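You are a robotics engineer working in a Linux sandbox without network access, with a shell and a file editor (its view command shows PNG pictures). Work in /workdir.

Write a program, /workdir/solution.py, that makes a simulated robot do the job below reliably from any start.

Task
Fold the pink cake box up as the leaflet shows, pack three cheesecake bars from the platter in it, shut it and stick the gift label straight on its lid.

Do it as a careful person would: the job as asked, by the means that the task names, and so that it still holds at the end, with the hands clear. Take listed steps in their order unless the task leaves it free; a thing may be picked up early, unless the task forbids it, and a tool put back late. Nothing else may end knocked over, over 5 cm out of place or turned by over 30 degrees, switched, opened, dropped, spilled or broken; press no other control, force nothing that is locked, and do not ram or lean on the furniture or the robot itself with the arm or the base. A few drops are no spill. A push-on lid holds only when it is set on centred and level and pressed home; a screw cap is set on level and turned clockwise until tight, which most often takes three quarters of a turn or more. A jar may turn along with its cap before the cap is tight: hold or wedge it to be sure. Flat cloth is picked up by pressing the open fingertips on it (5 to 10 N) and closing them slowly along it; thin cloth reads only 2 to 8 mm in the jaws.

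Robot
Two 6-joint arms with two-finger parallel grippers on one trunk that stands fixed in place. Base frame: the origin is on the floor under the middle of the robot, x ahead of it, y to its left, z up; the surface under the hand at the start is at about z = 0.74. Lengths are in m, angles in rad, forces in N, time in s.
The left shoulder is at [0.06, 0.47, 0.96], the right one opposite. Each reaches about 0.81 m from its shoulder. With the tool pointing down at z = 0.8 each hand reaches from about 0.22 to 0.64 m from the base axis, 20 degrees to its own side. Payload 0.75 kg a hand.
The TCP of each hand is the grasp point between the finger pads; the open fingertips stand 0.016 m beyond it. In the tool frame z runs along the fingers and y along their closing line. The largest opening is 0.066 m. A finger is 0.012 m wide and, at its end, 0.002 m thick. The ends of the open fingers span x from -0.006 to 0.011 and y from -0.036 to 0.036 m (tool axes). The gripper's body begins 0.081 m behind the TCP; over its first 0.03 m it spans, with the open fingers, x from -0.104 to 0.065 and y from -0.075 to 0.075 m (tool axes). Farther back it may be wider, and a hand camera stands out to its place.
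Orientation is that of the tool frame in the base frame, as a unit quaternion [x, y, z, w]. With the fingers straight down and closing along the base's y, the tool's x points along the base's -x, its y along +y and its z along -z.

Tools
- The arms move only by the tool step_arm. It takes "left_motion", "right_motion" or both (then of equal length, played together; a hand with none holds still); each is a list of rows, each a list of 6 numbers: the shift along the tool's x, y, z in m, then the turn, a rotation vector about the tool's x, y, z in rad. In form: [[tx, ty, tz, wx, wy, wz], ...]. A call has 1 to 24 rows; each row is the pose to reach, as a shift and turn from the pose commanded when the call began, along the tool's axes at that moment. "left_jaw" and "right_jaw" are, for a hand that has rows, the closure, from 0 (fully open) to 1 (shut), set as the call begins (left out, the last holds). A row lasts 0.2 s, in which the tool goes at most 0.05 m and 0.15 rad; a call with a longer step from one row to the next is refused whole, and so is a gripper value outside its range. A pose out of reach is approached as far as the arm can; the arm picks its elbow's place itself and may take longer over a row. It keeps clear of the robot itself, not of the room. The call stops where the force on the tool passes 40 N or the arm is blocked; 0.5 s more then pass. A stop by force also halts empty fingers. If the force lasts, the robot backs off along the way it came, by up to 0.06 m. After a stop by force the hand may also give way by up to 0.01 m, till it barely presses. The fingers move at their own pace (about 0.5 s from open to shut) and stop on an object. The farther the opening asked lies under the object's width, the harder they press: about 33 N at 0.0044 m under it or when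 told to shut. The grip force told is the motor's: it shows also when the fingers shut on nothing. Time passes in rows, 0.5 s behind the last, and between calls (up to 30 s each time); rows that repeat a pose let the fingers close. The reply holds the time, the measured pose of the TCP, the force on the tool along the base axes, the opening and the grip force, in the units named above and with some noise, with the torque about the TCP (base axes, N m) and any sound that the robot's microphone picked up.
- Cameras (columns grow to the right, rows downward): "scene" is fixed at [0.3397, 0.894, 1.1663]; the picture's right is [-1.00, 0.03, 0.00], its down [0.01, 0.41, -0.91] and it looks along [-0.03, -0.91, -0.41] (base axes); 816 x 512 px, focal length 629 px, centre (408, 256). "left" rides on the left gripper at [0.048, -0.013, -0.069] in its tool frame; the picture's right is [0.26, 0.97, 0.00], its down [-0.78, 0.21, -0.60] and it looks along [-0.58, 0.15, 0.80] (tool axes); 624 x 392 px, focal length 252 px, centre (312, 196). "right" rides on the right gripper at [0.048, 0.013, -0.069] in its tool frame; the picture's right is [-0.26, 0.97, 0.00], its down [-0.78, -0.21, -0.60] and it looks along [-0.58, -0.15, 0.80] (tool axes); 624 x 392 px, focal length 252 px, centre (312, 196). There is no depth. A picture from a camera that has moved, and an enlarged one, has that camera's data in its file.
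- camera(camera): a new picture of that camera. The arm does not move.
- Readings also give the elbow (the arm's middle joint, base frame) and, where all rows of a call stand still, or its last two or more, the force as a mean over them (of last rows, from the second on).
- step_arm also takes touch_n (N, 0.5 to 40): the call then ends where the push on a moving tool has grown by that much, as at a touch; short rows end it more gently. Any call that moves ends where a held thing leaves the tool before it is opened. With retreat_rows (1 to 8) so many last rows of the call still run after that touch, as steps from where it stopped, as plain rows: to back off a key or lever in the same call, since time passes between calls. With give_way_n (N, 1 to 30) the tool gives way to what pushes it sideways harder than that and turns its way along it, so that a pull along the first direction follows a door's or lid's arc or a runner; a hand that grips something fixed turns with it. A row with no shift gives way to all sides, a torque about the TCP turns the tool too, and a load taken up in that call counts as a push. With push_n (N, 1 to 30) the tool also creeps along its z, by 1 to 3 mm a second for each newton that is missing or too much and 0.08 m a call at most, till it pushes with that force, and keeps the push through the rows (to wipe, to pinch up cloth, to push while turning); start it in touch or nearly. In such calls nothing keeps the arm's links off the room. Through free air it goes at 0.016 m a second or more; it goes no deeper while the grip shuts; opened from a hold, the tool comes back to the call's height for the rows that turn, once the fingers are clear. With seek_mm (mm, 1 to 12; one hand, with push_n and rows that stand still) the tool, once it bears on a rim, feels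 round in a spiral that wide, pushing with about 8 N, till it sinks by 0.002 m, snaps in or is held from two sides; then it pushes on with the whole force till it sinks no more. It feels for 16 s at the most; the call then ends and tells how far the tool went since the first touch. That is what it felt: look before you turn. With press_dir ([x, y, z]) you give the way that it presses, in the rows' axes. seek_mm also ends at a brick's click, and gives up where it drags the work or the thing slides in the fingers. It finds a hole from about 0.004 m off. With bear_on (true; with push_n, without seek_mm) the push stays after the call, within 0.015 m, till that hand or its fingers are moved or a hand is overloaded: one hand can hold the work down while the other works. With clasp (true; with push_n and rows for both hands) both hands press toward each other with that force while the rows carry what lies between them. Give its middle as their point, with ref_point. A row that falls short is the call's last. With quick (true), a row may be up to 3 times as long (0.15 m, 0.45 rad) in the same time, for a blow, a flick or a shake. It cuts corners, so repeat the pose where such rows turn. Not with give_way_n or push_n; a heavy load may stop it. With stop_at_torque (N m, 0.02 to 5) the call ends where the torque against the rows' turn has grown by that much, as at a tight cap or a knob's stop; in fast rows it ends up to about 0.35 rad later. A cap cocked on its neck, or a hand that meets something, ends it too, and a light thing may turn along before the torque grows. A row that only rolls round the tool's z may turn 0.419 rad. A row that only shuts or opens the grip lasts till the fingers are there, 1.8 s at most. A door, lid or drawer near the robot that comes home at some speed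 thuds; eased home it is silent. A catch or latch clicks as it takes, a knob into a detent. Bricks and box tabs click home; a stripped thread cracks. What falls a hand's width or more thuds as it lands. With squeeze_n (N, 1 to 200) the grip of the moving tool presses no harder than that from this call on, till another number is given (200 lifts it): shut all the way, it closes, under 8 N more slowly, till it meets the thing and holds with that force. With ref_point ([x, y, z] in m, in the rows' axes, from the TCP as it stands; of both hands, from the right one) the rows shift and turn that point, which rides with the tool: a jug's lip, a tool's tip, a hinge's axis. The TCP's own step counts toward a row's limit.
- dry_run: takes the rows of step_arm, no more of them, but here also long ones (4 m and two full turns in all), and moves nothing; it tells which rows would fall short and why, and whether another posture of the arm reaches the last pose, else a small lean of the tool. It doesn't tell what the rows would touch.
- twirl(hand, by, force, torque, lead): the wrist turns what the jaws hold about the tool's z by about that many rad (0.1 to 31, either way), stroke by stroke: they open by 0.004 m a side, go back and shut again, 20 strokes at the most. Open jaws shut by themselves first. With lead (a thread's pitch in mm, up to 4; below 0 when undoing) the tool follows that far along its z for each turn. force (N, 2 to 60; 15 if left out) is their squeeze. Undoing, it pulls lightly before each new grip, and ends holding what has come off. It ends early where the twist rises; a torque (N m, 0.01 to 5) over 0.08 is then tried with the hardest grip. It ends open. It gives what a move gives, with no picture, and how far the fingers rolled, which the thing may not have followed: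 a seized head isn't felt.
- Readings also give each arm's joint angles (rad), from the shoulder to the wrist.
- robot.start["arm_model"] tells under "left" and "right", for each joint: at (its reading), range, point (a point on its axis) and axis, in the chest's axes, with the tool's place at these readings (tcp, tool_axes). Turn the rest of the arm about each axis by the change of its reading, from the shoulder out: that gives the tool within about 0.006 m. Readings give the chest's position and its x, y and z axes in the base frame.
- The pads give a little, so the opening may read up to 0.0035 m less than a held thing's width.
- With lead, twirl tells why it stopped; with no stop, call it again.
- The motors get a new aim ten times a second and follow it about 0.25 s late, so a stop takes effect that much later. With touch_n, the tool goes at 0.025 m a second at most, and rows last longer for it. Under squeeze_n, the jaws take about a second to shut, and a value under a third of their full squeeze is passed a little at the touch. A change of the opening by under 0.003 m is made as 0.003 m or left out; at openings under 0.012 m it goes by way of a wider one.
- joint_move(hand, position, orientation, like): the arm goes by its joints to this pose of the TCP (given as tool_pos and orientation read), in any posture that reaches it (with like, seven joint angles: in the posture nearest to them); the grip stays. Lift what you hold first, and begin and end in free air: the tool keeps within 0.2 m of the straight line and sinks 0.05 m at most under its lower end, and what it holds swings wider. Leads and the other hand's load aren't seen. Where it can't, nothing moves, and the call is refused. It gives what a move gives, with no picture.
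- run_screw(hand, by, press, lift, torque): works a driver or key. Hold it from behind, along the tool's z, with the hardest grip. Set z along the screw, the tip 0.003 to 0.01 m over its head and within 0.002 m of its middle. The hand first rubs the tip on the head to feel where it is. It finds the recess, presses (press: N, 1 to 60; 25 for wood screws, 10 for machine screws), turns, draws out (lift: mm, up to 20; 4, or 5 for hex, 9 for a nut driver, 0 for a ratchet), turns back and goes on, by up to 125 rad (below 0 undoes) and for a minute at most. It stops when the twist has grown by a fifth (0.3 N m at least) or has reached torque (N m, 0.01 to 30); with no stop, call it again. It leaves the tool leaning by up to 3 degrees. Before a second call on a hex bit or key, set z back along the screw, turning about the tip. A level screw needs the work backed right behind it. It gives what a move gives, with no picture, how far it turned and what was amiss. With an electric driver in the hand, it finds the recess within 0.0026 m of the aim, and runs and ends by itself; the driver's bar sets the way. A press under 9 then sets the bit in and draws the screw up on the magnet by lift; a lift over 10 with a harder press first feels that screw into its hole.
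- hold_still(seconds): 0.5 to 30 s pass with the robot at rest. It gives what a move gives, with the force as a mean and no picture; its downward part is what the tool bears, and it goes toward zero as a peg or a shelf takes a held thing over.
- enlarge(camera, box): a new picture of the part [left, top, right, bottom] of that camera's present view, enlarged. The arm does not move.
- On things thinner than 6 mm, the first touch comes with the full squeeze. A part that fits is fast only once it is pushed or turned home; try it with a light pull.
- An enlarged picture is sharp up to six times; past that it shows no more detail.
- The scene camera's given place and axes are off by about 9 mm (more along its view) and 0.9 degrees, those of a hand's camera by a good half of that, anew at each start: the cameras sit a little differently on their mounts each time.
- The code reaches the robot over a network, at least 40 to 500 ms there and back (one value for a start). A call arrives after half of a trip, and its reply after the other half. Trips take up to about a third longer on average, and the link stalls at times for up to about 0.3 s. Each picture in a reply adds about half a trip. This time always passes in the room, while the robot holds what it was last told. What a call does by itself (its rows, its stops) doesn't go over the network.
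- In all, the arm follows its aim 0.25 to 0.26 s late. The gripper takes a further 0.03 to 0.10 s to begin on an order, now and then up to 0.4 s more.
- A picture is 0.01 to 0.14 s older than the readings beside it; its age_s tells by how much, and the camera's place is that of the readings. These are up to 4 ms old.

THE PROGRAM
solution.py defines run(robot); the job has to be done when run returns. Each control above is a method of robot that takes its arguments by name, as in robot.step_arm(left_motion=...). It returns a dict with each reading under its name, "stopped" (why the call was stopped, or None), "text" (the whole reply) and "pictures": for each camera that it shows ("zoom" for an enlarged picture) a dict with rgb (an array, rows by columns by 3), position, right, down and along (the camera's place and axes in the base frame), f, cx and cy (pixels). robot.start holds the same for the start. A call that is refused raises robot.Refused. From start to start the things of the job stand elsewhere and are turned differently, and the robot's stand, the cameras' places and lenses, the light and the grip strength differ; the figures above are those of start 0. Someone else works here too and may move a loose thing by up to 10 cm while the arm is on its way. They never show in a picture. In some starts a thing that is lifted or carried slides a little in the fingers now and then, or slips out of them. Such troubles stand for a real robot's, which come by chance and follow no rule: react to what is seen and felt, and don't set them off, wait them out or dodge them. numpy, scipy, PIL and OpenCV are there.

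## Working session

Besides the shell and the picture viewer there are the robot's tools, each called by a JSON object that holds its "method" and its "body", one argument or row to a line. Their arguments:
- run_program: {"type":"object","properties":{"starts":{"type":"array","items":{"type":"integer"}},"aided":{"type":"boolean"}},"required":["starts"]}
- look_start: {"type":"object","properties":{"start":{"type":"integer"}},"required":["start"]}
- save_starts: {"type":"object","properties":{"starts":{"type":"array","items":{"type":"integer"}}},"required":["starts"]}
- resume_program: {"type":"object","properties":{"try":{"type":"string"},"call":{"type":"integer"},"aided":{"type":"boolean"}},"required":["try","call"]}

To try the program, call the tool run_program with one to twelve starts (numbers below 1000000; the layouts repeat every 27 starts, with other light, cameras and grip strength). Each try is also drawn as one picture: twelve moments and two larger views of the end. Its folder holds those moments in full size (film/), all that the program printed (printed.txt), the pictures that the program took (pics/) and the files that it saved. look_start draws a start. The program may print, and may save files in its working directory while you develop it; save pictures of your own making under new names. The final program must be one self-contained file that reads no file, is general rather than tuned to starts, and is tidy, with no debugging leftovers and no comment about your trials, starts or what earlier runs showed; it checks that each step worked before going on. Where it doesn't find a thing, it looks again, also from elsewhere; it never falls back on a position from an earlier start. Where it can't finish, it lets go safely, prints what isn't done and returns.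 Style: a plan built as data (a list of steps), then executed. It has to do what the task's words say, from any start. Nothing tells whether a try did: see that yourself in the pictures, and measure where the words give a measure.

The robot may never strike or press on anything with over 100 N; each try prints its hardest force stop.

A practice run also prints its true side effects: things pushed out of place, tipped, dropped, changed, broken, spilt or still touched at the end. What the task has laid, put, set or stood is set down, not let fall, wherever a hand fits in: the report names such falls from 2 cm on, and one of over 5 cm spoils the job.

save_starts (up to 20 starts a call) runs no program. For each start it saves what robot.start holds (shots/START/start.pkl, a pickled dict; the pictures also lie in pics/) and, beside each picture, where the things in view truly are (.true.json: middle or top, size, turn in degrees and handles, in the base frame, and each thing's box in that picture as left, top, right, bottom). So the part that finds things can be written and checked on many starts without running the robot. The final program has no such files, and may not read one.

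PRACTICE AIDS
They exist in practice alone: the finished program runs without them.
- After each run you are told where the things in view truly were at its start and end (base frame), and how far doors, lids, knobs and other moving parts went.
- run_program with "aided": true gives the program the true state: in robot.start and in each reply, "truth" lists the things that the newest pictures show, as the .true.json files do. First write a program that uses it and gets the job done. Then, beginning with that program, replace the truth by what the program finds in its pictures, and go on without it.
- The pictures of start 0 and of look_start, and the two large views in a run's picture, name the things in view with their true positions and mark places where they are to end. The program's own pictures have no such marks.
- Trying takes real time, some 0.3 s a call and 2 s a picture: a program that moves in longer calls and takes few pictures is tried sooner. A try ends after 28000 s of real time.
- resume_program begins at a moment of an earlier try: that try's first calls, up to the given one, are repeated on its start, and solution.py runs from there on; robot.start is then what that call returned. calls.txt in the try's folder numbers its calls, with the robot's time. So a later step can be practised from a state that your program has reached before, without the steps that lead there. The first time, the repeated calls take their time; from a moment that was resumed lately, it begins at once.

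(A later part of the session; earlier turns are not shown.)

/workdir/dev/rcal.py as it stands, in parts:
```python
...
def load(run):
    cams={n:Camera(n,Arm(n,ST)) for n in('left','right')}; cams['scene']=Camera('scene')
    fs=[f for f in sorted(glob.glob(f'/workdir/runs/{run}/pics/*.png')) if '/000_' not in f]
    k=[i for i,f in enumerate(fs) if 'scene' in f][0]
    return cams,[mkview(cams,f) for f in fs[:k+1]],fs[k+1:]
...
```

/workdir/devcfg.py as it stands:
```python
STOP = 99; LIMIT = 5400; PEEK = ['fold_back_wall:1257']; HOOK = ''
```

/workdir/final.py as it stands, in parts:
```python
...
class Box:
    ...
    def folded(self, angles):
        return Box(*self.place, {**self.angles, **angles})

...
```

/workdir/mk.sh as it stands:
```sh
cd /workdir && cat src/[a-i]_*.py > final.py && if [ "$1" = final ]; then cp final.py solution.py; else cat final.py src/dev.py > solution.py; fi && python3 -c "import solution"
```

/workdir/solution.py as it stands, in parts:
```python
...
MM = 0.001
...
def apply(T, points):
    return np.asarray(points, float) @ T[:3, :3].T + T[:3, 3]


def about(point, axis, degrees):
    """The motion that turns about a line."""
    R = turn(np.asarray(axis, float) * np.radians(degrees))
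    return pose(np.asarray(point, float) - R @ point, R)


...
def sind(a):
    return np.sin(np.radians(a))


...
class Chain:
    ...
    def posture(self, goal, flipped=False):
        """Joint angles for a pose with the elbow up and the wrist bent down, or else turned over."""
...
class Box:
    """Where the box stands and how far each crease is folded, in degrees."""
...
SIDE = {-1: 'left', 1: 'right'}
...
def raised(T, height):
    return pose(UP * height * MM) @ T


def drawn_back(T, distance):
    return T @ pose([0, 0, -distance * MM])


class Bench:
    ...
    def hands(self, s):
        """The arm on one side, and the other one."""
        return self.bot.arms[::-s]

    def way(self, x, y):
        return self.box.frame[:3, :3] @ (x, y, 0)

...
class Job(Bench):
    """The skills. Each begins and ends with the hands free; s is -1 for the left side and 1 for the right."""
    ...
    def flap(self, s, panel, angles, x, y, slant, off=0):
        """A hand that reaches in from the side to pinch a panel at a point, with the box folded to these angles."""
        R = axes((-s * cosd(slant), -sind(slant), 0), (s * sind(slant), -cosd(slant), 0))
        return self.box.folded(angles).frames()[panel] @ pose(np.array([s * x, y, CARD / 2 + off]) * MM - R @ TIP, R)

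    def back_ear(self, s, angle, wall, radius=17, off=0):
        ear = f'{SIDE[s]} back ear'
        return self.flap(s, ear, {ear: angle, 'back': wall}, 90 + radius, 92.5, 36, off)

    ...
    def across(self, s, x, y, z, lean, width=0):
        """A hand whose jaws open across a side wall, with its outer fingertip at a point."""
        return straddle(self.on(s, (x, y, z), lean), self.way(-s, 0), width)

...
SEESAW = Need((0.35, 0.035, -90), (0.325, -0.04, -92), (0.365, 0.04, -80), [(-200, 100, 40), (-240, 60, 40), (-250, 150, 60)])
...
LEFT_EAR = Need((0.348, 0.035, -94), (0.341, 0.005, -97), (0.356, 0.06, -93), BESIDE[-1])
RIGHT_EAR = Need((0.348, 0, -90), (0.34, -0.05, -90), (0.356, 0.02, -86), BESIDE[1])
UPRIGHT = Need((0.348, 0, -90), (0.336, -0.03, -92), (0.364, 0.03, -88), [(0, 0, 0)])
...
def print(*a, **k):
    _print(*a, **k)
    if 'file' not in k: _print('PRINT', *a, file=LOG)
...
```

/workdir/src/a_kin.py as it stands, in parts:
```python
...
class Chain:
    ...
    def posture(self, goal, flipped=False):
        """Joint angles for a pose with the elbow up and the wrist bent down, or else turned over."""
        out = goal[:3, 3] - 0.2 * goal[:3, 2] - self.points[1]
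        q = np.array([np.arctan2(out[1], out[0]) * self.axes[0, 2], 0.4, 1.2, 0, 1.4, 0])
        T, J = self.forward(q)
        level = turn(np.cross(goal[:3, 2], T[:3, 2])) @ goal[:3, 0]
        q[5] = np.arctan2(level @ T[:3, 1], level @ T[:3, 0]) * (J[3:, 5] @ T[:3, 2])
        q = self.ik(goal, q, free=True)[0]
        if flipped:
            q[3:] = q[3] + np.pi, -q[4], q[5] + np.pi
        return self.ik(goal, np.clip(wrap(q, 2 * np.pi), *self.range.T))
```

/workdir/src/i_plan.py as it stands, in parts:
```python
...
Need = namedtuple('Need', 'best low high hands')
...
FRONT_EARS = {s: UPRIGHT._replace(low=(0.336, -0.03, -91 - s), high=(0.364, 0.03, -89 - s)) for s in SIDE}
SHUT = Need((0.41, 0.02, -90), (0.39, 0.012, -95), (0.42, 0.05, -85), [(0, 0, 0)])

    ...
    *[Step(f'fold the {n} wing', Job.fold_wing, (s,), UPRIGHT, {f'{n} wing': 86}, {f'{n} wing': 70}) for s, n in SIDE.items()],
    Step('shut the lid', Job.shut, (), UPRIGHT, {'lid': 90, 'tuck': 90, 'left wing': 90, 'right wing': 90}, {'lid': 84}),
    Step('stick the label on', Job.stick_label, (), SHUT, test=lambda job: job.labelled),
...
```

```bash
cd /workdir; cat > /tmp/reach2.py <<'E'
import pickle,sys,os
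sys.path.insert(0,'/workdir'); os.chdir('/tmp')
from solution import *
import glob, itertools
class A: pass
api=A(); api.start=pickle.load(open(sorted(glob.glob('/workdir/shots/*/start.pkl'))[0],'rb'))
job=Job(api)
def rng(need): return itertools.product((need.low[0]-.007,need.best[0],need.high[0]+.007),(need.low[1]-.007,need.best[1],need.high[1]+.007),(need.low[2]-2,need.best[2],need.high[2]+2))
def test(name,s,need,angles,f):
    out=[]
    for p in rng(need):
        job.box=Box(*p,angles); q,m=job.hands(s)[0].chain.posture(f(),True); out.append((q,m,p))
    Q=np.array([o[0] for o in out])
    print(name,s,'q4>0:',[(np.round(p,3).tolist(),q[3:].round(2).tolist()) for q,m,p in out if q[4]>0][:6],'miss',sum(m>.004 for q,m,p in out),'range',Q[Q[:,4]<0].min(0)[3:].round(2) if (Q[:,4]<0).any() else None,Q[Q[:,4]<0].max(0)[3:].round(2) if (Q[:,4]<0).any() else None)
for s,need in ((-1,LEFT_EAR),(1,RIGHT_EAR)):
    for a in (-26,-10,40,62):
        st=max(a,40)
        test(f'ear{a}',s,need,{'back':88},lambda: raised(drawn_back(job.back_ear(s,st,88,17,min(0,20-51*sind(st-a))),90),70))
test('seesaw',-1,SEESAW,{'front':45},lambda: raised(drawn_back(about(apply(job.box.frame, [0, -56.5 * MM, 0]), job.way(1, 0), 25) @ job.back_ear(-1,20,0), 90), 110))
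for s in (-1,1):
    test('latch',s,UPRIGHT,{'back':88},lambda: job.across(s,240,-22,110,(30,0),64))
    test('wing',s,UPRIGHT,{'back':90},lambda: drawn_back(job.flap(s,f'{SIDE[s]} wing',{},115,182,20),90))
    test('squeeze',s,UPRIGHT,{'back':90},lambda: job.flap(s,'lid',{},190,180,22,6.5))
test('tuck',1,UPRIGHT,{'back':90},lambda: drawn_back(job.flap(1,'tuck',{},60,264,20),90))
print(job.bot.right.chain.range)
E
python3 /tmp/reach2.py
```

```text
ear-26 -1 q4>0: [] miss 0 range [-1.53 -0.57  0.63] [-0.75 -0.25  1.09]
ear-10 -1 q4>0: [] miss 0 range [-1.51 -0.55  0.57] [-0.67 -0.24  1.07]
ear40 -1 q4>0: [([0.334, -0.002, -91.0], [2.71, 0.21, -2.75])] miss 0 range [-1.45 -0.52  0.51] [-0.58 -0.22  1.03]
ear62 -1 q4>0: [([0.363, 0.067, -99.0], [-2.69, 0.2, 2.79])] miss 0 range [ 0.6  -0.5  -1.04] [ 1.49 -0.22 -0.47]
ear-26 1 q4>0: [([0.333, 0.0, -92.0], [2.73, 0.22, -2.77]), ([0.333, 0.027, -92.0], [3.0, 0.19, -2.99]), ([0.333, 0.027, -90.0], [2.7, 0.2, -2.74]), ([0.348, 0.0, -92.0], [2.58, 0.23, -2.65]), ([0.348, 0.027, -92.0], [2.82, 0.19, -2.84]), ([0.363, 0.027, -92.0], [2.65, 0.19, -2.69])] miss 0 range [-1.42 -0.49  0.53] [-0.6  -0.21  1.02]
ear-10 1 q4>0: [([0.333, 0.0, -92.0], [2.84, 0.21, -2.86]), ([0.333, 0.027, -92.0], [3.05, 0.19, -3.05]), ([0.333, 0.027, -90.0], [2.81, 0.2, -2.83]), ([0.348, 0.0, -92.0], [2.68, 0.22, -2.73]), ([0.348, 0.027, -92.0], [2.93, 0.18, -2.93]), ([0.348, 0.027, -90.0], [2.64, 0.2, -2.69])] miss 1 range [-1.39 -0.48  0.49] [-0.56 -0.2   1.01]
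ear40 1 q4>0: [([0.333, 0.0, -92.0], [3.05, 0.2, -3.05]), ([0.333, 0.0, -90.0], [2.84, 0.21, -2.86]), ([0.333, 0.027, -92.0], [-2.87, 0.19, 2.94]), ([0.333, 0.027, -90.0], [3.05, 0.18, -3.05]), ([0.348, 0.0, -92.0], [2.96, 0.2, -2.95]), ([0.348, 0.0, -90.0], [2.67, 0.21, -2.72])] miss 2 range [-1.31 -0.44  0.52] [-0.62 -0.22  0.97]
ear62 1 q4>0: [] miss 0 range [ 0.87 -0.59 -1.11] [ 1.63 -0.26 -0.68]
seesaw -1 q4>0: [] miss 0 range [-2.19 -1.8   2.39] [-2.01 -1.27  2.79]
latch -1 q4>0: [] miss 0 range [-2.45 -0.84 -0.2 ] [-2.36 -0.56  0.2 ]
wing -1 q4>0: [] miss 0 range [-1.8  -1.3   0.59] [-1.43 -1.06  0.83]
squeeze -1 q4>0: [] miss 0 range [-1.77 -1.24  0.49] [-1.36 -1.02  0.76]
latch 1 q4>0: [] miss 0 range [-2.45 -0.84 -0.2 ] [-2.36 -0.56  0.2 ]
wing 1 q4>0: [] miss 0 range [-1.8  -1.3   0.59] [-1.43 -1.06  0.83]
squeeze 1 q4>0: [] miss 0 range [-1.77 -1.24  0.49] [-1.36 -1.02  0.77]
tuck 1 q4>0: [] miss 0 range [-1.78 -1.25  0.93] [-1.51 -0.93  1.11]
[[-3.05433  3.05433]
 [-1.81514  1.22173]
 [ 0.03491  3.10669]
 [-3.05433  3.05433]
 [-1.8326   2.19911]
 [-3.05433  3.05433]]
```

```bash
cd /workdir; python3 - <<'E'
import sys
sys.path.insert(0,'dev'); from sub import sub
sub('src/a_kin.py',("        if flipped:\n","        if flipped and np.sin(q[4]) > 0:\n"))
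E
sh mk.sh; python3 /tmp/reach2.py | head -8;  python3 /tmp/reach.py | sed -n 9,16p; cat > devcfg.py <<'E'
STOP = 8; LIMIT = 5400; PEEK = []; HOOK = "job.box = job.box.folded({'right back ear': -21})"
E
rm -f log.txt
```

```text
ear-26 -1 q4>0: [] miss 0 range [-1.53 -0.57  0.63] [-0.75 -0.25  1.09]
ear-10 -1 q4>0: [] miss 0 range [-1.51 -0.55  0.57] [-0.67 -0.24  1.07]
ear40 -1 q4>0: [] miss 0 range [-1.45 -0.52  0.39] [-0.43 -0.21  1.03]
ear62 -1 q4>0: [] miss 0 range [ 0.45 -0.5  -1.04] [ 1.49 -0.2  -0.36]
ear-26 1 q4>0: [] miss 0 range [-1.42 -0.49  0.16] [-0.15 -0.19  1.02]
ear-10 1 q4>0: [] miss 0 range [-1.39 -0.48  0.06] [-0.03 -0.18  1.01]
ear40 1 q4>0: [] miss 0 range [-1.31 -0.44 -0.2 ] [ 0.27 -0.17  0.97]
ear62 1 q4>0: [] miss 0 range [ 0.87 -0.59 -1.11] [ 1.63 -0.26 -0.68]
1 0.336 -0.05 -92 0/2:0.54 0/2:0.58 0/1:0.72 0/1:0.73 0/2:0.71 0/2:0.69 0/1:0.74 | 0/2:0.54 0/2:0.57 0/1:0.73 0/1:0.74 0/2:0.71 0/2:0.69 0/1:0.74
1 0.336 -0.05 -84 0/2:0.65 0/2:0.69 0/1:0.69 0/1:0.69 0/1:0.73 0/1:0.74 0/1:0.71 | 0/2:0.65 0/2:0.68 0/1:0.70 0/1:0.71 0/1:0.73 0/1:0.74 0/1:0.71
1 0.336 0.02 -92 0/2:0.69 0/2:0.74 0/1:0.66 0/1:0.66 0/1:0.69 0/1:0.70 0/1:0.67 | 0/2:0.69 0/2:0.74 0/1:0.67 0/1:0.67 0/1:0.69 0/1:0.70 0/1:0.67
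1 0.336 0.02 -84 0/2:0.79 0/1:0.83 0/1:0.62 0/1:0.63 0/1:0.67 0/1:0.67 0/1:0.65 | 0/2:0.78 0/1:0.83 0/1:0.64 0/1:0.64 0/1:0.67 0/1:0.67 0/1:0.65
1 0.36 -0.05 -92 0/2:0.61 0/2:0.65 0/1:0.70 0/1:0.70 0/1:0.73 0/1:0.74 0/1:0.72 | 0/2:0.61 0/2:0.65 0/1:0.71 0/1:0.71 0/1:0.73 0/1:0.74 0/1:0.72
1 0.36 -0.05 -84 0/2:0.73 0/2:0.77 0/1:0.66 0/1:0.67 0/1:0.70 0/1:0.71 0/1:0.69 | 0/2:0.72 0/2:0.76 0/1:0.67 0/1:0.68 0/1:0.70 0/1:0.71 0/1:0.69
1 0.36 0.02 -92 0/2:0.76 0/2:0.81 0/1:0.63 0/1:0.63 0/1:0.67 0/1:0.68 0/1:0.65 | 0/2:0.75 0/2:0.81 0/1:0.65 0/1:0.65 0/1:0.67 0/1:0.68 0/1:0.65
1 0.36 0.02 -84 0/2:0.86 0/1:0.79 0/1:0.59 0/1:0.60 0/1:0.64 0/1:0.65 0/1:0.62 | 0/2:0.85 0/1:0.80 0/1:0.61 0/1:0.62 0/1:0.64 0/1:0.65 0/1:0.62
```

{"method": "resume_program", "body": {
  "try": "100_start28",
  "call": 264,
  "aided": true
}}

```text
start 28: the program ran to its end; ended at 660 s after 119 calls; force stops 0; side effects: none; picture: runs/101_start28/film.png
truly, at the start (base frame, m): pink cake box middle [0.31, 0.004, 0.741], turned -55.0 degrees; cheesecake bar middle [0.54, 0.376, 0.758], turned 85.0 degrees; pink cake box inside top [0.314, 0.006, 0.743], turned -55.0 degrees; cheesecake bar middle [0.462, 0.379, 0.758], turned 89.0 degrees; cheesecake bar middle [0.618, 0.372, 0.758], turned 90.0 degrees; gift label middle [0.458, -0.262, 0.815], turned -83.0 degrees; pink cake box right outer wall middle [0.381, -0.099, 0.741], turned to -0.0 degrees (shut 90.0, open 0.0); pink cake box right wall top middle [0.401, -0.128, 0.741], turned to 0.0 degrees (shut 90.0, open 0.0); pink cake box right front ear middle [0.304, -0.14, 0.741], turned to -0.0 degrees (shut 90.0, open 0.0); pink cake box right back ear middle [0.447, -0.042, 0.741], turned to 0.0 degrees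 (shut 90.0, open 0.0); pink cake box front wall middle [0.238, -0.046, 0.741], turned to 0.0 degrees (shut 90.0, open 0.0); pink cake box back wall middle [0.383, 0.054, 0.741], turned to -0.0 degrees (shut 90.0, open 0.0); pink cake box right inner wall middle [0.42, -0.156, 0.741], turned to 0.0 degrees (shut 90.0, open 0.0); pink cake box right lid wing middle [0.514, 0.017, 0.741], turned to 0.0 degrees (shut 90.0, open 0.0); pink cake box lid middle [0.454, 0.103, 0.741], turned to -0.0 degrees (shut 90.0, open 0.0); pink cake box left outer wall middle [0.239, 0.107, 0.741], turned to -0.0 degrees (shut 90.0, open 0.0)
truly, at the end (base frame, m): pink cake box middle [0.333, 0.03, 0.742], turned -88.0 degrees; cheesecake bar middle [0.54, 0.376, 0.758], turned 85.0 degrees; pink cake box inside top [0.337, 0.03, 0.743], turned -88.0 degrees; cheesecake bar middle [0.462, 0.379, 0.758], turned 89.0 degrees; cheesecake bar middle [0.618, 0.372, 0.758], turned 90.0 degrees; gift label middle [0.458, -0.262, 0.815], turned -83.0 degrees; pink cake box left lid wing middle [0.389, 0.137, 0.86], turned to 0.2 degrees (shut 90.0, open 0.0); pink cake box left inner wall middle [0.327, 0.222, 0.754], turned to 22.1 degrees (shut 90.0, open 0.0); pink cake box right lid wing middle [0.396, -0.073, 0.86], turned to 0.2 degrees (shut 90.0, open 0.0); pink cake box right inner wall middle [0.34, -0.161, 0.754], turned to 22.4 degrees (shut 90.0, open 0.0); pink cake box left front ear middle [0.25, 0.142, 0.761], turned to 0.0 degrees (shut 90.0, open 0.0); pink cake box left wall top middle [0.328, 0.19, 0.742], turned to 1.2 degrees (shut 90.0, open 0.0); pink cake box tuck flap middle [0.395, 0.032, 0.942], turned to 0.0 degrees (shut 90.0, open 0.0); pink cake box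 left back ear middle [0.362, 0.124, 0.772], turned to 83.2 degrees (shut 90.0, open 0.0); pink cake box left outer wall middle [0.329, 0.155, 0.741], turned to -0.0 degrees (shut 90.0, open 0.0); pink cake box right wall top middle [0.338, -0.13, 0.742], turned to 1.1 degrees (shut 90.0, open 0.0)
truly, parts that move: pink cake box right outer wall turns from 90 (shut) to 0 (open) degrees: -0 at the start, -0.1 to 0.6 on the way, 0.1 at the end; pink cake box right wall top turns from 90 (shut) to 0 (open) degrees: 0 at the start, -0.9 to 2.1 on the way, 1.1 at the end; pink cake box right front ear turns from 90 (shut) to 0 (open) degrees: -0 at the start, -0 to 0.1 on the way, 0.1 at the end; pink cake box right back ear turns from 90 (shut) to 0 (open) degrees: 0 at the start, -55.7 to 133.8 on the way, 79 at the end; pink cake box front wall turns from 90 (shut) to 0 (open) degrees: 0 at the start, 0 to 88.9 on the way, 40.4 at the end; pink cake box back wall turns from 90 (shut) to 0 (open) degrees: -0 at the start, -0.5 to 156.3 on the way, 89 at the end; pink cake box right inner wall turns from 90 (shut) to 0 (open) degrees: 0 at the start, -0.1 to 46.7 on the way, 22.4 at the end; pink cake box right lid wing turns from 90 (shut) to 0 (open) degrees: 0 at the start, 0 to 0.2 on the way, 0.2 at the end
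END step 8 t=660 real 307 | F=40 B=89 LBE=83 LI=22 RBE=79 RI=22 | 0.333 0.030 -88 tilt 0
```

```bash
cd /workdir; grep 'take_back_ear\|turn_ear\|LOOK' runs/101_start28/log.txt | grep -v join | cut -c1-170; python3 - <<'E'
import sys
sys.path.insert(0,'dev'); from sub import sub
sub('src/i_plan.py',("SHUT = Need(","ROUGHLY = UPRIGHT._replace(low=(0.325, -0.05, -98), high=(0.39, 0.05, -82))\nSHUT = Need("),
("Job.shut, (), UPRIGHT,","Job.shut, (), ROUGHLY,"))
E
sh mk.sh; cat > devcfg.py <<'E'
STOP = 99; LIMIT = 5400; PEEK = []; HOOK = ''
E
rm -f log.txt; nproc; uptime
```

```text
LOOK 267 4317/0.99 cpu 0.5 err [ 7.8 -7.5 -1.9] RI-4 || F=40 B=92 LBE=-14 LI=22 RBE=-27 RI=22 | 0.328 0.006 -91 tilt 0
  279 step take_back_ear:1272<fold_back_ear:1291 L[-247.3  -47.   235.9] F[0 0 0] w65.8
  284 step take_back_ear:1272<fold_back_ear:1291 L[-170.8   16.6  163. ] F[-1 -1  1] w65.8
  285 step take_back_ear:1273<fold_back_ear:1291 L[-150.2   32.6   77.1] F[-1  0  1] w65.8
  286 step take_back_ear:1273<fold_back_ear:1291 L[-151.4   32.8   74.1] F[-1  0  2] w65.8
  287 step take_back_ear:1273<fold_back_ear:1291 L[-151.8   31.9   73.1] F[2 1 0] w65.8
  288 step take_back_ear:1274<fold_back_ear:1291 L[-118.    35.9   33.5] F[ 1  3 -3] w65.9
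  289 step take_back_ear:1275<fold_back_ear:1291 L[-110.1   44.7   33.4] F[-2 -1  2] w24.4
  290 step pinch:1146<take_back_ear:1276 L[-107.1   42.9   33.1] F[-2 -2  3] w2.0
  291 step turn_ear:1281<fold_back_ear:1291 L[-71.8  37.3  32.3] F[ 2 -2  1] w2.0
  292 hold turn_ear:1282<fold_back_ear:1291 R[147.2 -26.8   2.7] F[-2  2 25] w0.0
  293 step turn_ear:1284<fold_back_ear:1291 L[-89.2  32.2  31.9] F[ 3 -2 -2] w1.8
  294 step turn_ear:1285<fold_back_ear:1291 L[-97.   40.7  32.2] F[ 2  1 -2] w23.8
LOOK 309 4421/0.99 4416/0.99 cpu 4.2 err [ 8.1 -8.3 -2.2]  || F=40 B=88 LBE=83 LI=22 RBE=-27 RI=22 | 0.328 0.006 -91 tilt 0
LOOK 340 4470/1.00 cpu 1.5 err [ 8.2 -8.  -1.8]  || F=40 B=86 LBE=83 LI=22 RBE=-27 RI=22 | 0.333 0.029 -88 tilt 0
  351 step take_back_ear:1272<fold_back_ear:1291 R[274.  -47.4 227.2] F[1 0 0] w66.0
  357 step take_back_ear:1272<fold_back_ear:1291 R[178.8  25.9 161.1] F[ 1 -2 -1] w66.0
  358 step take_back_ear:1273<fold_back_ear:1291 R[158.7  42.1  74.9] F[ 1 -1  1] w66.0
  359 step take_back_ear:1273<fold_back_ear:1291 R[156.   40.1  74.8] F[1 0 0] w66.0
  360 step take_back_ear:1273<fold_back_ear:1291 R[154.6  37.2  74. ] F[ 2 -1  1] w66.0
  361 step take_back_ear:1274<fold_back_ear:1291 R[118.2  44.3  36.2] F[-1  1 -2] w66.0
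  362 step take_back_ear:1275<fold_back_ear:1291 R[108.4  50.8  37. ] F[2 0 0] w24.3
  363 step pinch:1146<take_back_ear:1276 R[104.5  49.4  38. ] F[ 2 -1  2] w1.8
  364 step turn_ear:1281<fold_back_ear:1291 R[74.3 41.9 36.4] F[0 0 2] w2.0
  365 hold turn_ear:1282<fold_back_ear:1291 L[-146.8  -26.2    2.7] F[ 0  0 24] w0.0
  366 step turn_ear:1284<fold_back_ear:1291 R[88.4 35.3 36.2] F[-1 -3  1] w1.8
  367 step turn_ear:1285<fold_back_ear:1291 R[93.1 41.4 36.2] F[-2  0 -1] w23.8
LOOK 382 4354/0.99 4351/0.99 cpu 4.1 err [ 8.6 -7.7 -1.8]  || F=40 B=89 LBE=83 LI=22 RBE=79 RI=22 | 0.333 0.030 -88 tilt 0
2
 03:10:10 up 19:08,  0 users,  load average: 0.02, 0.08, 0.15
```

{"method": "run_program", "body": {
  "starts": [14,15,16,17,18,19,20,21,22,23,24,25],
  "aided": false
}}

```text
start 14: the program ran to its end; ended at 2577 s after 1236 calls; force stops 0; side effects: none; picture: runs/102_start14/film.png
truly, at the start (base frame, m): pink cake box middle [0.345, 0.1, 0.741], turned -68.0 degrees; cheesecake bar middle [0.573, 0.364, 0.758], turned 88.0 degrees; pink cake box inside top [0.349, 0.101, 0.743], turned -68.0 degrees; cheesecake bar middle [0.651, 0.365, 0.758], turned 93.0 degrees; cheesecake bar middle [0.495, 0.364, 0.758], turned 92.0 degrees; gift label middle [0.356, -0.281, 0.815], turned -120.0 degrees; pink cake box right front ear middle [0.309, -0.039, 0.741], turned to -0.0 degrees (shut 90.0, open 0.0); pink cake box front wall middle [0.264, 0.066, 0.741], turned to 0.0 degrees (shut 90.0, open 0.0); pink cake box right outer wall middle [0.393, -0.016, 0.741], turned to -0.0 degrees (shut 90.0, open 0.0); pink cake box right wall top middle [0.406, -0.048, 0.741], turned to 0.0 degrees (shut 90.0, open 0.0); pink cake box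 right inner wall middle [0.419, -0.08, 0.741], turned to 0.0 degrees (shut 90.0, open 0.0); pink cake box left back ear middle [0.381, 0.239, 0.741], turned to 0.0 degrees (shut 90.0, open 0.0); pink cake box right back ear middle [0.469, 0.027, 0.741], turned to 0.0 degrees (shut 90.0, open 0.0); pink cake box left inner wall middle [0.271, 0.279, 0.741], turned to 0.0 degrees (shut 90.0, open 0.0); pink cake box left lid wing middle [0.466, 0.264, 0.741], turned to 0.0 degrees (shut 90.0, open 0.0); pink cake box left wall top middle [0.284, 0.248, 0.741], turned to 0.0 degrees (shut 90.0, open 0.0)
truly, at the end (base frame, m): gift label middle [0.413, 0.002, 0.804], turned -89.0 degrees; label feeder middle [0.389, -0.3, 0.777], turned -120.0 degrees; pink cake box left wall top middle [0.408, 0.112, 0.805], turned to 86.5 degrees (shut 90.0, open 0.0); pink cake box left outer wall middle [0.408, 0.115, 0.773], turned to 89.6 degrees (shut 90.0, open 0.0); pink cake box left lid wing middle [0.409, 0.104, 0.779], turned to 89.1 degrees (shut 90.0, open 0.0); pink cake box right wall top middle [0.407, -0.069, 0.805], turned to 84.9 degrees (shut 90.0, open 0.0); pink cake box left inner wall middle [0.408, 0.108, 0.774], turned to 92.9 degrees (shut 90.0, open 0.0); pink cake box right outer wall middle [0.407, -0.072, 0.773], turned to 89.6 degrees (shut 90.0, open 0.0); pink cake box right lid wing middle [0.408, -0.061, 0.779], turned to 89.9 degrees (shut 90.0, open 0.0); pink cake box right inner wall middle [0.407, -0.065, 0.774], turned to 94.4 degrees (shut 90.0, open 0.0); pink cake box lid middle [0.408, 0.021, 0.802], turned to 91.1 degrees (shut 90.0, open 0.0); pink cake box front wall middle [0.351, 0.022, 0.773], turned to 89.3 degrees (shut 90.0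, open 0.0); platter middle [0.573, 0.364, 0.743], turned 90.0 degrees
truly, parts that move: pink cake box right front ear turns from 90 (shut) to 0 (open) degrees: -0 at the start, -24.9 to 147.8 on the way, 89.5 at the end; pink cake box front wall turns from 90 (shut) to 0 (open) degrees: 0 at the start, 0 to 147.1 on the way, 89.3 at the end; pink cake box right outer wall turns from 90 (shut) to 0 (open) degrees: -0 at the start, -0.1 to 90.1 on the way, 89.6 at the end; pink cake box right wall top turns from 90 (shut) to 0 (open) degrees: 0 at the start, -3.9 to 86.5 on the way, 84.9 at the end; pink cake box right inner wall turns from 90 (shut) to 0 (open) degrees: 0 at the start, 0 to 110.5 on the way, 94.4 at the end; pink cake box left back ear turns from 90 (shut) to 0 (open) degrees: 0 at the start, -31.5 to 142.2 on the way, 89.5 at the end; pink cake box right back ear turns from 90 (shut) to 0 (open) degrees: 0 at the start, -31.3 to 135.9 on the way, 89.5 at the end; pink cake box left inner wall turns from 90 (shut) to 0 (open) degrees: 0 at the start, 0 to 109.6 on the way, 92.9 at the end
END step 25 t=2576 real 3269 |

start 15: the program ran to its end; ended at 2326 s after 1275 calls; force stops 0; side effects: none; picture: runs/102_start15/film.png
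truly, at the start (base frame, m): pink cake box middle [0.316, -0.031, 0.741], turned -108.0 degrees; cheesecake bar middle [0.485, 0.307, 0.758], turned 89.0 degrees; pink cake box inside top [0.32, -0.032, 0.743], turned -108.0 degrees; cheesecake bar middle [0.407, 0.306, 0.758], turned 93.0 degrees; cheesecake bar middle [0.563, 0.309, 0.758], turned 94.0 degrees; gift label middle [0.433, -0.403, 0.815], turned -64.0 degrees; pink cake box left inner wall middle [0.376, 0.154, 0.741], turned to 0.0 degrees (shut 90.0, open 0.0); pink cake box left wall top middle [0.365, 0.121, 0.741], turned to 0.0 degrees (shut 90.0, open 0.0); pink cake box left outer wall middle [0.355, 0.088, 0.741], turned to -0.0 degrees (shut 90.0, open 0.0); pink cake box left front ear middle [0.269, 0.105, 0.741], turned to -0.0 degrees (shut 90.0, open 0.0); pink cake box left back ear middle [0.434, 0.052, 0.741], turned to 0.0 degrees (shut 90.0, open 0.0); platter middle [0.485, 0.307, 0.743], turned 91.0 degrees; pink cake box front wall middle [0.233, -0.004, 0.741], turned to 0.0 degrees (shut 90.0, open 0.0); pink cake box left lid wing middle [0.515, 0.016, 0.741], turned to 0.0 degrees (shut 90.0, open 0.0); pink cake box right outer wall middle [0.278, -0.15, 0.741], turned to -0.0 degrees (shut 90.0, open 0.0); pink cake box right front ear middle [0.198, -0.113, 0.741], turned to -0.0 degrees (shut 90.0, open 0.0)
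truly, at the end (base frame, m): gift label middle [0.411, 0.005, 0.804], turned -88.0 degrees; pink cake box left wall top middle [0.409, 0.112, 0.805], turned to 87.1 degrees (shut 90.0, open 0.0); pink cake box left outer wall middle [0.409, 0.115, 0.773], turned to 89.6 degrees (shut 90.0, open 0.0); pink cake box left lid wing middle [0.41, 0.104, 0.779], turned to 89.1 degrees (shut 90.0, open 0.0); pink cake box left inner wall middle [0.409, 0.108, 0.774], turned to 92.3 degrees (shut 90.0, open 0.0); pink cake box right wall top middle [0.408, -0.069, 0.805], turned to 87.5 degrees (shut 90.0, open 0.0); label feeder middle [0.467, -0.386, 0.777], turned -64.0 degrees; pink cake box right outer wall middle [0.408, -0.072, 0.773], turned to 89.6 degrees (shut 90.0, open 0.0); pink cake box right lid wing middle [0.409, -0.06, 0.779], turned to 91.1 degrees (shut 90.0, open 0.0); pink cake box right inner wall middle [0.408, -0.065, 0.774], turned to 91.8 degrees (shut 90.0, open 0.0); platter middle [0.485, 0.307, 0.743], turned 91.0 degrees; pink cake box lid middle [0.409, 0.022, 0.802], turned to 91.1 degrees (shut 90.0, open 0.0); pink cake box front wall middle [0.352, 0.022, 0.773], turned to 89.3 degrees (shut 90.0, open 0.0)
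truly, parts that move: pink cake box left inner wall turns from 90 (shut) to 0 (open) degrees: 0 at the start, 0 to 110.2 on the way, 92.3 at the end; pink cake box left wall top turns from 90 (shut) to 0 (open) degrees: 0 at the start, -2.8 to 87.6 on the way, 87.1 at the end; pink cake box left outer wall turns from 90 (shut) to 0 (open) degrees: -0 at the start, -0.1 to 90.2 on the way, 89.6 at the end; pink cake box left front ear turns from 90 (shut) to 0 (open) degrees: -0 at the start, -16 to 148.1 on the way, 89.5 at the end; pink cake box left back ear turns from 90 (shut) to 0 (open) degrees: 0 at the start, -30 to 140.9 on the way, 89.5 at the end; pink cake box front wall turns from 90 (shut) to 0 (open) degrees: 0 at the start, 0 to 149.9 on the way, 89.3 at the end; pink cake box left lid wing turns from 90 (shut) to 0 (open) degrees: 0 at the start, 0 to 160.6 on the way, 89.1 at the end; pink cake box right outer wall turns from 90 (shut) to 0 (open) degrees: -0 at the start, -0.2 to 90.3 on the way, 89.6 at the end
END step 25 t=2326 real 3002 |

start 16: the program ran to its end; ended at 2157 s after 1311 calls; force stops 0; side effects: none; picture: runs/102_start16/film.png
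truly, at the start (base frame, m): pink cake box middle [0.337, 0.016, 0.741], turned -124.0 degrees; cheesecake bar middle [0.476, 0.357, 0.758], turned -21.0 degrees; pink cake box inside top [0.34, 0.014, 0.743], turned -124.0 degrees; cheesecake bar middle [0.539, 0.5, 0.758], turned -22.0 degrees; cheesecake bar middle [0.507, 0.428, 0.758], turned -26.0 degrees; gift label middle [0.413, -0.272, 0.815], turned -124.0 degrees; pink cake box back wall middle [0.41, -0.033, 0.741], turned to -0.0 degrees (shut 90.0, open 0.0); pink cake box right back ear middle [0.344, -0.127, 0.741], turned to 0.0 degrees (shut 90.0, open 0.0); pink cake box right outer wall middle [0.267, -0.087, 0.741], turned to -0.0 degrees (shut 90.0, open 0.0); pink cake box right wall top middle [0.247, -0.116, 0.741], turned to 0.0 degrees (shut 90.0, open 0.0); pink cake box lid middle [0.481, -0.082, 0.741], turned to -0.0 degrees (shut 90.0, open 0.0); pink cake box right lid wing middle [0.422, -0.169, 0.741], turned to 0.0 degrees (shut 90.0, open 0.0); pink cake box front wall middle [0.265, 0.066, 0.741], turned to 0.0 degrees (shut 90.0, open 0.0); pink cake box right front ear middle [0.201, -0.03, 0.741], turned to -0.0 degrees (shut 90.0, open 0.0); pink cake box right inner wall middle [0.228, -0.144, 0.741], turned to 0.0 degrees (shut 90.0, open 0.0); pink cake box left back ear middle [0.473, 0.063, 0.741], turned to 0.0 degrees (shut 90.0, open 0.0)
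truly, at the end (base frame, m): gift label middle [0.412, 0.001, 0.804], turned -87.0 degrees; pink cake box left wall top middle [0.41, 0.107, 0.805], turned to 89.7 degrees (shut 90.0, open 0.0); label feeder middle [0.445, -0.293, 0.777], turned -124.0 degrees; pink cake box left outer wall middle [0.41, 0.11, 0.773], turned to 89.6 degrees (shut 90.0, open 0.0); pink cake box left lid wing middle [0.411, 0.099, 0.779], turned to 89.1 degrees (shut 90.0, open 0.0); pink cake box left inner wall middle [0.41, 0.103, 0.774], turned to 89.7 degrees (shut 90.0, open 0.0); pink cake box right wall top middle [0.413, -0.073, 0.805], turned to 86.4 degrees (shut 90.0, open 0.0); pink cake box right outer wall middle [0.413, -0.077, 0.773], turned to 89.6 degrees (shut 90.0, open 0.0); pink cake box right lid wing middle [0.413, -0.065, 0.779], turned to 89.5 degrees (shut 90.0, open 0.0); pink cake box right inner wall middle [0.413, -0.07, 0.774], turned to 92.9 degrees (shut 90.0, open 0.0); pink cake box lid middle [0.412, 0.017, 0.803], turned to 90.9 degrees (shut 90.0, open 0.0); pink cake box front wall middle [0.354, 0.016, 0.773], turned to 89.3 degrees (shut 90.0, open 0.0); platter middle [0.507, 0.428, 0.743], turned -24.0 degrees
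truly, parts that move: pink cake box back wall turns from 90 (shut) to 0 (open) degrees: -0 at the start, -0.3 to 152.9 on the way, 91.1 at the end; pink cake box right back ear turns from 90 (shut) to 0 (open) degrees: 0 at the start, -44.1 to 138.2 on the way, 89.5 at the end; pink cake box right outer wall turns from 90 (shut) to 0 (open) degrees: -0 at the start, -0.2 to 90.4 on the way, 89.6 at the end; pink cake box right wall top turns from 90 (shut) to 0 (open) degrees: 0 at the start, -3.7 to 87.1 on the way, 86.4 at the end; pink cake box lid turns from 90 (shut) to 0 (open) degrees: -0 at the start, -15.6 to 91.5 on the way, 90.9 at the end; pink cake box right lid wing turns from 90 (shut) to 0 (open) degrees: 0 at the start, 0 to 162.3 on the way, 89.5 at the end; pink cake box front wall turns from 90 (shut) to 0 (open) degrees: 0 at the start, 0 to 152.1 on the way, 89.3 at the end; pink cake box right front ear turns from 90 (shut) to 0 (open) degrees: -0 at the start, -42.5 to 146.9 on the way, 89.5 at the end
END step 25 t=2157 real 2827 |

start 17: the program ran to its end; ended at 2231 s after 1330 calls; force stops 0; side effects: none; picture: runs/102_start17/film.png
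truly, at the start (base frame, m): pink cake box middle [0.294, -0.084, 0.741], turned -82.0 degrees; cheesecake bar middle [0.31, 0.438, 0.758], turned 34.0 degrees; pink cake box inside top [0.298, -0.084, 0.743], turned -82.0 degrees; cheesecake bar middle [0.393, 0.306, 0.758], turned 35.0 degrees; cheesecake bar middle [0.352, 0.372, 0.758], turned 30.0 degrees; gift label middle [0.459, -0.411, 0.815], turned -94.0 degrees; pink cake box back wall middle [0.382, -0.073, 0.741], turned to -0.0 degrees (shut 90.0, open 0.0); pink cake box right back ear middle [0.396, -0.187, 0.741], turned to 0.0 degrees (shut 90.0, open 0.0); pink cake box right outer wall middle [0.311, -0.208, 0.741], turned to -0.0 degrees (shut 90.0, open 0.0); pink cake box lid middle [0.467, -0.061, 0.741], turned to -0.0 degrees (shut 90.0, open 0.0); pink cake box left back ear middle [0.365, 0.041, 0.741], turned to 0.0 degrees (shut 90.0, open 0.0); pink cake box front wall middle [0.207, -0.096, 0.741], turned to 0.0 degrees (shut 90.0, open 0.0); pink cake box left outer wall middle [0.278, 0.039, 0.741], turned to -0.0 degrees (shut 90.0, open 0.0); platter middle [0.352, 0.372, 0.743], turned 32.0 degrees; pink cake box right wall top middle [0.316, -0.243, 0.741], turned to 0.0 degrees (shut 90.0, open 0.0); pink cake box right lid wing middle [0.482, -0.166, 0.741], turned to 0.0 degrees (shut 90.0, open 0.0)
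truly, at the end (base frame, m): gift label middle [0.402, 0.005, 0.804], turned -90.0 degrees; pink cake box left wall top middle [0.403, 0.116, 0.805], turned to 85.4 degrees (shut 90.0, open 0.0); platter middle [0.352, 0.372, 0.743], turned 32.0 degrees; pink cake box left outer wall middle [0.403, 0.119, 0.773], turned to 89.6 degrees (shut 90.0, open 0.0); pink cake box left lid wing middle [0.404, 0.108, 0.779], turned to 89.3 degrees (shut 90.0, open 0.0); pink cake box left inner wall middle [0.403, 0.112, 0.774], turned to 93.9 degrees (shut 90.0, open 0.0); pink cake box right wall top middle [0.4, -0.065, 0.805], turned to 85.9 degrees (shut 90.0, open 0.0); pink cake box right outer wall middle [0.4, -0.068, 0.773], turned to 89.6 degrees (shut 90.0, open 0.0); pink cake box right lid wing middle [0.401, -0.057, 0.779], turned to 89.1 degrees (shut 90.0, open 0.0); pink cake box right inner wall middle [0.4, -0.061, 0.774], turned to 93.4 degrees (shut 90.0, open 0.0); pink cake box lid middle [0.402, 0.025, 0.802], turned to 91.2 degrees (shut 90.0, open 0.0); pink cake box front wall middle [0.345, 0.027, 0.773], turned to 89.2 degrees (shut 90.0, open 0.0); label feeder middle [0.503, -0.414, 0.777], turned -94.0 degrees
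truly, parts that move: pink cake box back wall turns from 90 (shut) to 0 (open) degrees: -0 at the start, -0.5 to 148.8 on the way, 91.1 at the end; pink cake box right back ear turns from 90 (shut) to 0 (open) degrees: 0 at the start, -29.4 to 137.4 on the way, 89.5 at the end; pink cake box right outer wall turns from 90 (shut) to 0 (open) degrees: -0 at the start, -0.2 to 90 on the way, 89.6 at the end; pink cake box lid turns from 90 (shut) to 0 (open) degrees: -0 at the start, -15.9 to 91.5 on the way, 91.2 at the end; pink cake box left back ear turns from 90 (shut) to 0 (open) degrees: 0 at the start, -29.5 to 142.6 on the way, 89.5 at the end; pink cake box front wall turns from 90 (shut) to 0 (open) degrees: 0 at the start, 0 to 144.5 on the way, 89.2 at the end; pink cake box left outer wall turns from 90 (shut) to 0 (open) degrees: -0 at the start, -0.1 to 90.4 on the way, 89.6 at the end; pink cake box right wall top turns from 90 (shut) to 0 (open) degrees: 0 at the start, -5 to 87 on the way, 85.9 at the end
stick the label on: the label is not over the lid
END step 25 t=2231 real 2874 |

start 18: the program ran to its end; ended at 1609 s after 944 calls; force stops 0; side effects: none; picture: runs/102_start18/film.png
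truly, at the start (base frame, m): pink cake box middle [0.485, 0.029, 0.741], turned 76.0 degrees; cheesecake bar middle [0.419, 0.403, 0.758], turned -76.0 degrees; pink cake box inside top [0.481, 0.03, 0.743], turned 76.0 degrees; cheesecake bar middle [0.496, 0.418, 0.758], turned -81.0 degrees; cheesecake bar middle [0.572, 0.432, 0.758], turned -77.0 degrees; gift label middle [0.448, -0.324, 0.815], turned -115.0 degrees; pink cake box left back ear middle [0.373, -0.061, 0.741], turned to 0.0 degrees (shut 90.0, open 0.0); pink cake box left lid wing middle [0.29, -0.03, 0.741], turned to 0.0 degrees (shut 90.0, open 0.0); pink cake box back wall middle [0.399, 0.051, 0.741], turned to -0.0 degrees (shut 90.0, open 0.0); pink cake box lid middle [0.316, 0.072, 0.741], turned to -0.0 degrees (shut 90.0, open 0.0); pink cake box left outer wall middle [0.454, -0.092, 0.741], turned to -0.0 degrees (shut 90.0, open 0.0); pink cake box left wall top middle [0.446, -0.126, 0.741], turned to 0.0 degrees (shut 90.0, open 0.0); pink cake box tuck flap middle [0.235, 0.092, 0.741], turned to -0.0 degrees (shut 90.0, open 0.0); pink cake box left inner wall middle [0.437, -0.159, 0.741], turned to 0.0 degrees (shut 90.0, open 0.0); pink cake box right lid wing middle [0.341, 0.174, 0.741], turned to 0.0 degrees (shut 90.0, open 0.0); pink cake box right back ear middle [0.429, 0.162, 0.741], turned to 0.0 degrees (shut 90.0, open 0.0)
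truly, at the end (base frame, m): pink cake box middle [0.34, 0.001, 0.741], turned -88.0 degrees; cheesecake bar middle [0.419, 0.403, 0.758], turned -76.0 degrees; pink cake box inside top [0.344, 0.001, 0.743], turned -88.0 degrees; cheesecake bar middle [0.496, 0.418, 0.758], turned -81.0 degrees; cheesecake bar middle [0.572, 0.432, 0.758], turned -77.0 degrees; gift label middle [0.448, -0.324, 0.815], turned -115.0 degrees; pink cake box left lid wing middle [0.408, 0.109, 0.859], turned to 0.1 degrees (shut 90.0, open 0.0); pink cake box left wall top middle [0.335, 0.133, 0.794], turned to 38.1 degrees (shut 90.0, open 0.0); pink cake box right lid wing middle [0.416, -0.102, 0.859], turned to 0.1 degrees (shut 90.0, open 0.0); pink cake box left inner wall middle [0.336, 0.104, 0.809], turned to 68.8 degrees (shut 90.0, open 0.0); pink cake box right inner wall middle [0.348, -0.191, 0.754], turned to 21.5 degrees (shut 90.0, open 0.0); pink cake box left outer wall middle [0.336, 0.114, 0.766], turned to 51.5 degrees (shut 90.0, open 0.0); pink cake box right wall top middle [0.347, -0.159, 0.742], turned to 0.7 degrees (shut 90.0, open 0.0); pink cake box left front ear middle [0.302, 0.091, 0.774], turned to 85.3 degrees (shut 90.0, open 0.0); pink cake box right front ear middle [0.309, -0.092, 0.774], turned to 88.0 degrees (shut 90.0, open 0.0); pink cake box left back ear middle [0.372, 0.095, 0.775], turned to 83.2 degrees (shut 90.0, open 0.0)
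truly, parts that move: pink cake box left back ear turns from 90 (shut) to 0 (open) degrees: 0 at the start, -25.3 to 140.8 on the way, 83.2 at the end; pink cake box left lid wing turns from 90 (shut) to 0 (open) degrees: 0 at the start, 0 to 0.3 on the way, 0.1 at the end; pink cake box back wall turns from 90 (shut) to 0 (open) degrees: -0 at the start, -0.4 to 147 on the way, 82.7 at the end; pink cake box lid turns from 90 (shut) to 0 (open) degrees: -0 at the start, -8.7 to 1.9 on the way, -0.3 at the end; pink cake box left outer wall turns from 90 (shut) to 0 (open) degrees: -0 at the start, -0.1 to 90.2 on the way, 51.5 at the end; pink cake box left wall top turns from 90 (shut) to 0 (open) degrees: 0 at the start, -3.6 to 75.8 on the way, 38.1 at the end; pink cake box tuck flap turns from 90 (shut) to 0 (open) degrees: -0 at the start, -0 to 0.2 on the way, 0.1 at the end; pink cake box left inner wall turns from 90 (shut) to 0 (open) degrees: 0 at the start, 0 to 115.8 on the way, 68.8 at the end
FAILED 12 latch the left wall it did not work in 4 tries
END step 12 t=1609 real 2171 |

start 19: the program ran to its end; ended at 2225 s after 1352 calls; force stops 0; side effects: none; picture: runs/102_start19/film.png
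truly, at the start (base frame, m): pink cake box middle [0.257, -0.03, 0.741], turned -100.0 degrees; cheesecake bar middle [0.427, 0.327, 0.758], turned -80.0 degrees; pink cake box inside top [0.261, -0.031, 0.743], turned -100.0 degrees; cheesecake bar middle [0.35, 0.316, 0.758], turned -84.0 degrees; cheesecake bar middle [0.273, 0.305, 0.758], turned -79.0 degrees; gift label middle [0.342, -0.399, 0.815], turned -118.0 degrees; platter middle [0.35, 0.316, 0.743], turned -82.0 degrees; pink cake box back wall middle [0.343, -0.046, 0.741], turned to -0.0 degrees (shut 90.0, open 0.0); pink cake box right back ear middle [0.321, -0.159, 0.741], turned to 0.0 degrees (shut 90.0, open 0.0); pink cake box lid middle [0.428, -0.061, 0.741], turned to -0.0 degrees (shut 90.0, open 0.0); pink cake box right lid wing middle [0.41, -0.165, 0.741], turned to 0.0 degrees (shut 90.0, open 0.0); pink cake box right outer wall middle [0.234, -0.153, 0.741], turned to -0.0 degrees (shut 90.0, open 0.0); lid middle [0.729, 0.445, 0.847], turned -78.0 degrees; pink cake box left back ear middle [0.363, 0.067, 0.741], turned to 0.0 degrees (shut 90.0, open 0.0); pink cake box right wall top middle [0.228, -0.187, 0.741], turned to 0.0 degrees (shut 90.0, open 0.0); pink cake box left lid wing middle [0.448, 0.042, 0.741], turned to 0.0 degrees (shut 90.0, open 0.0)
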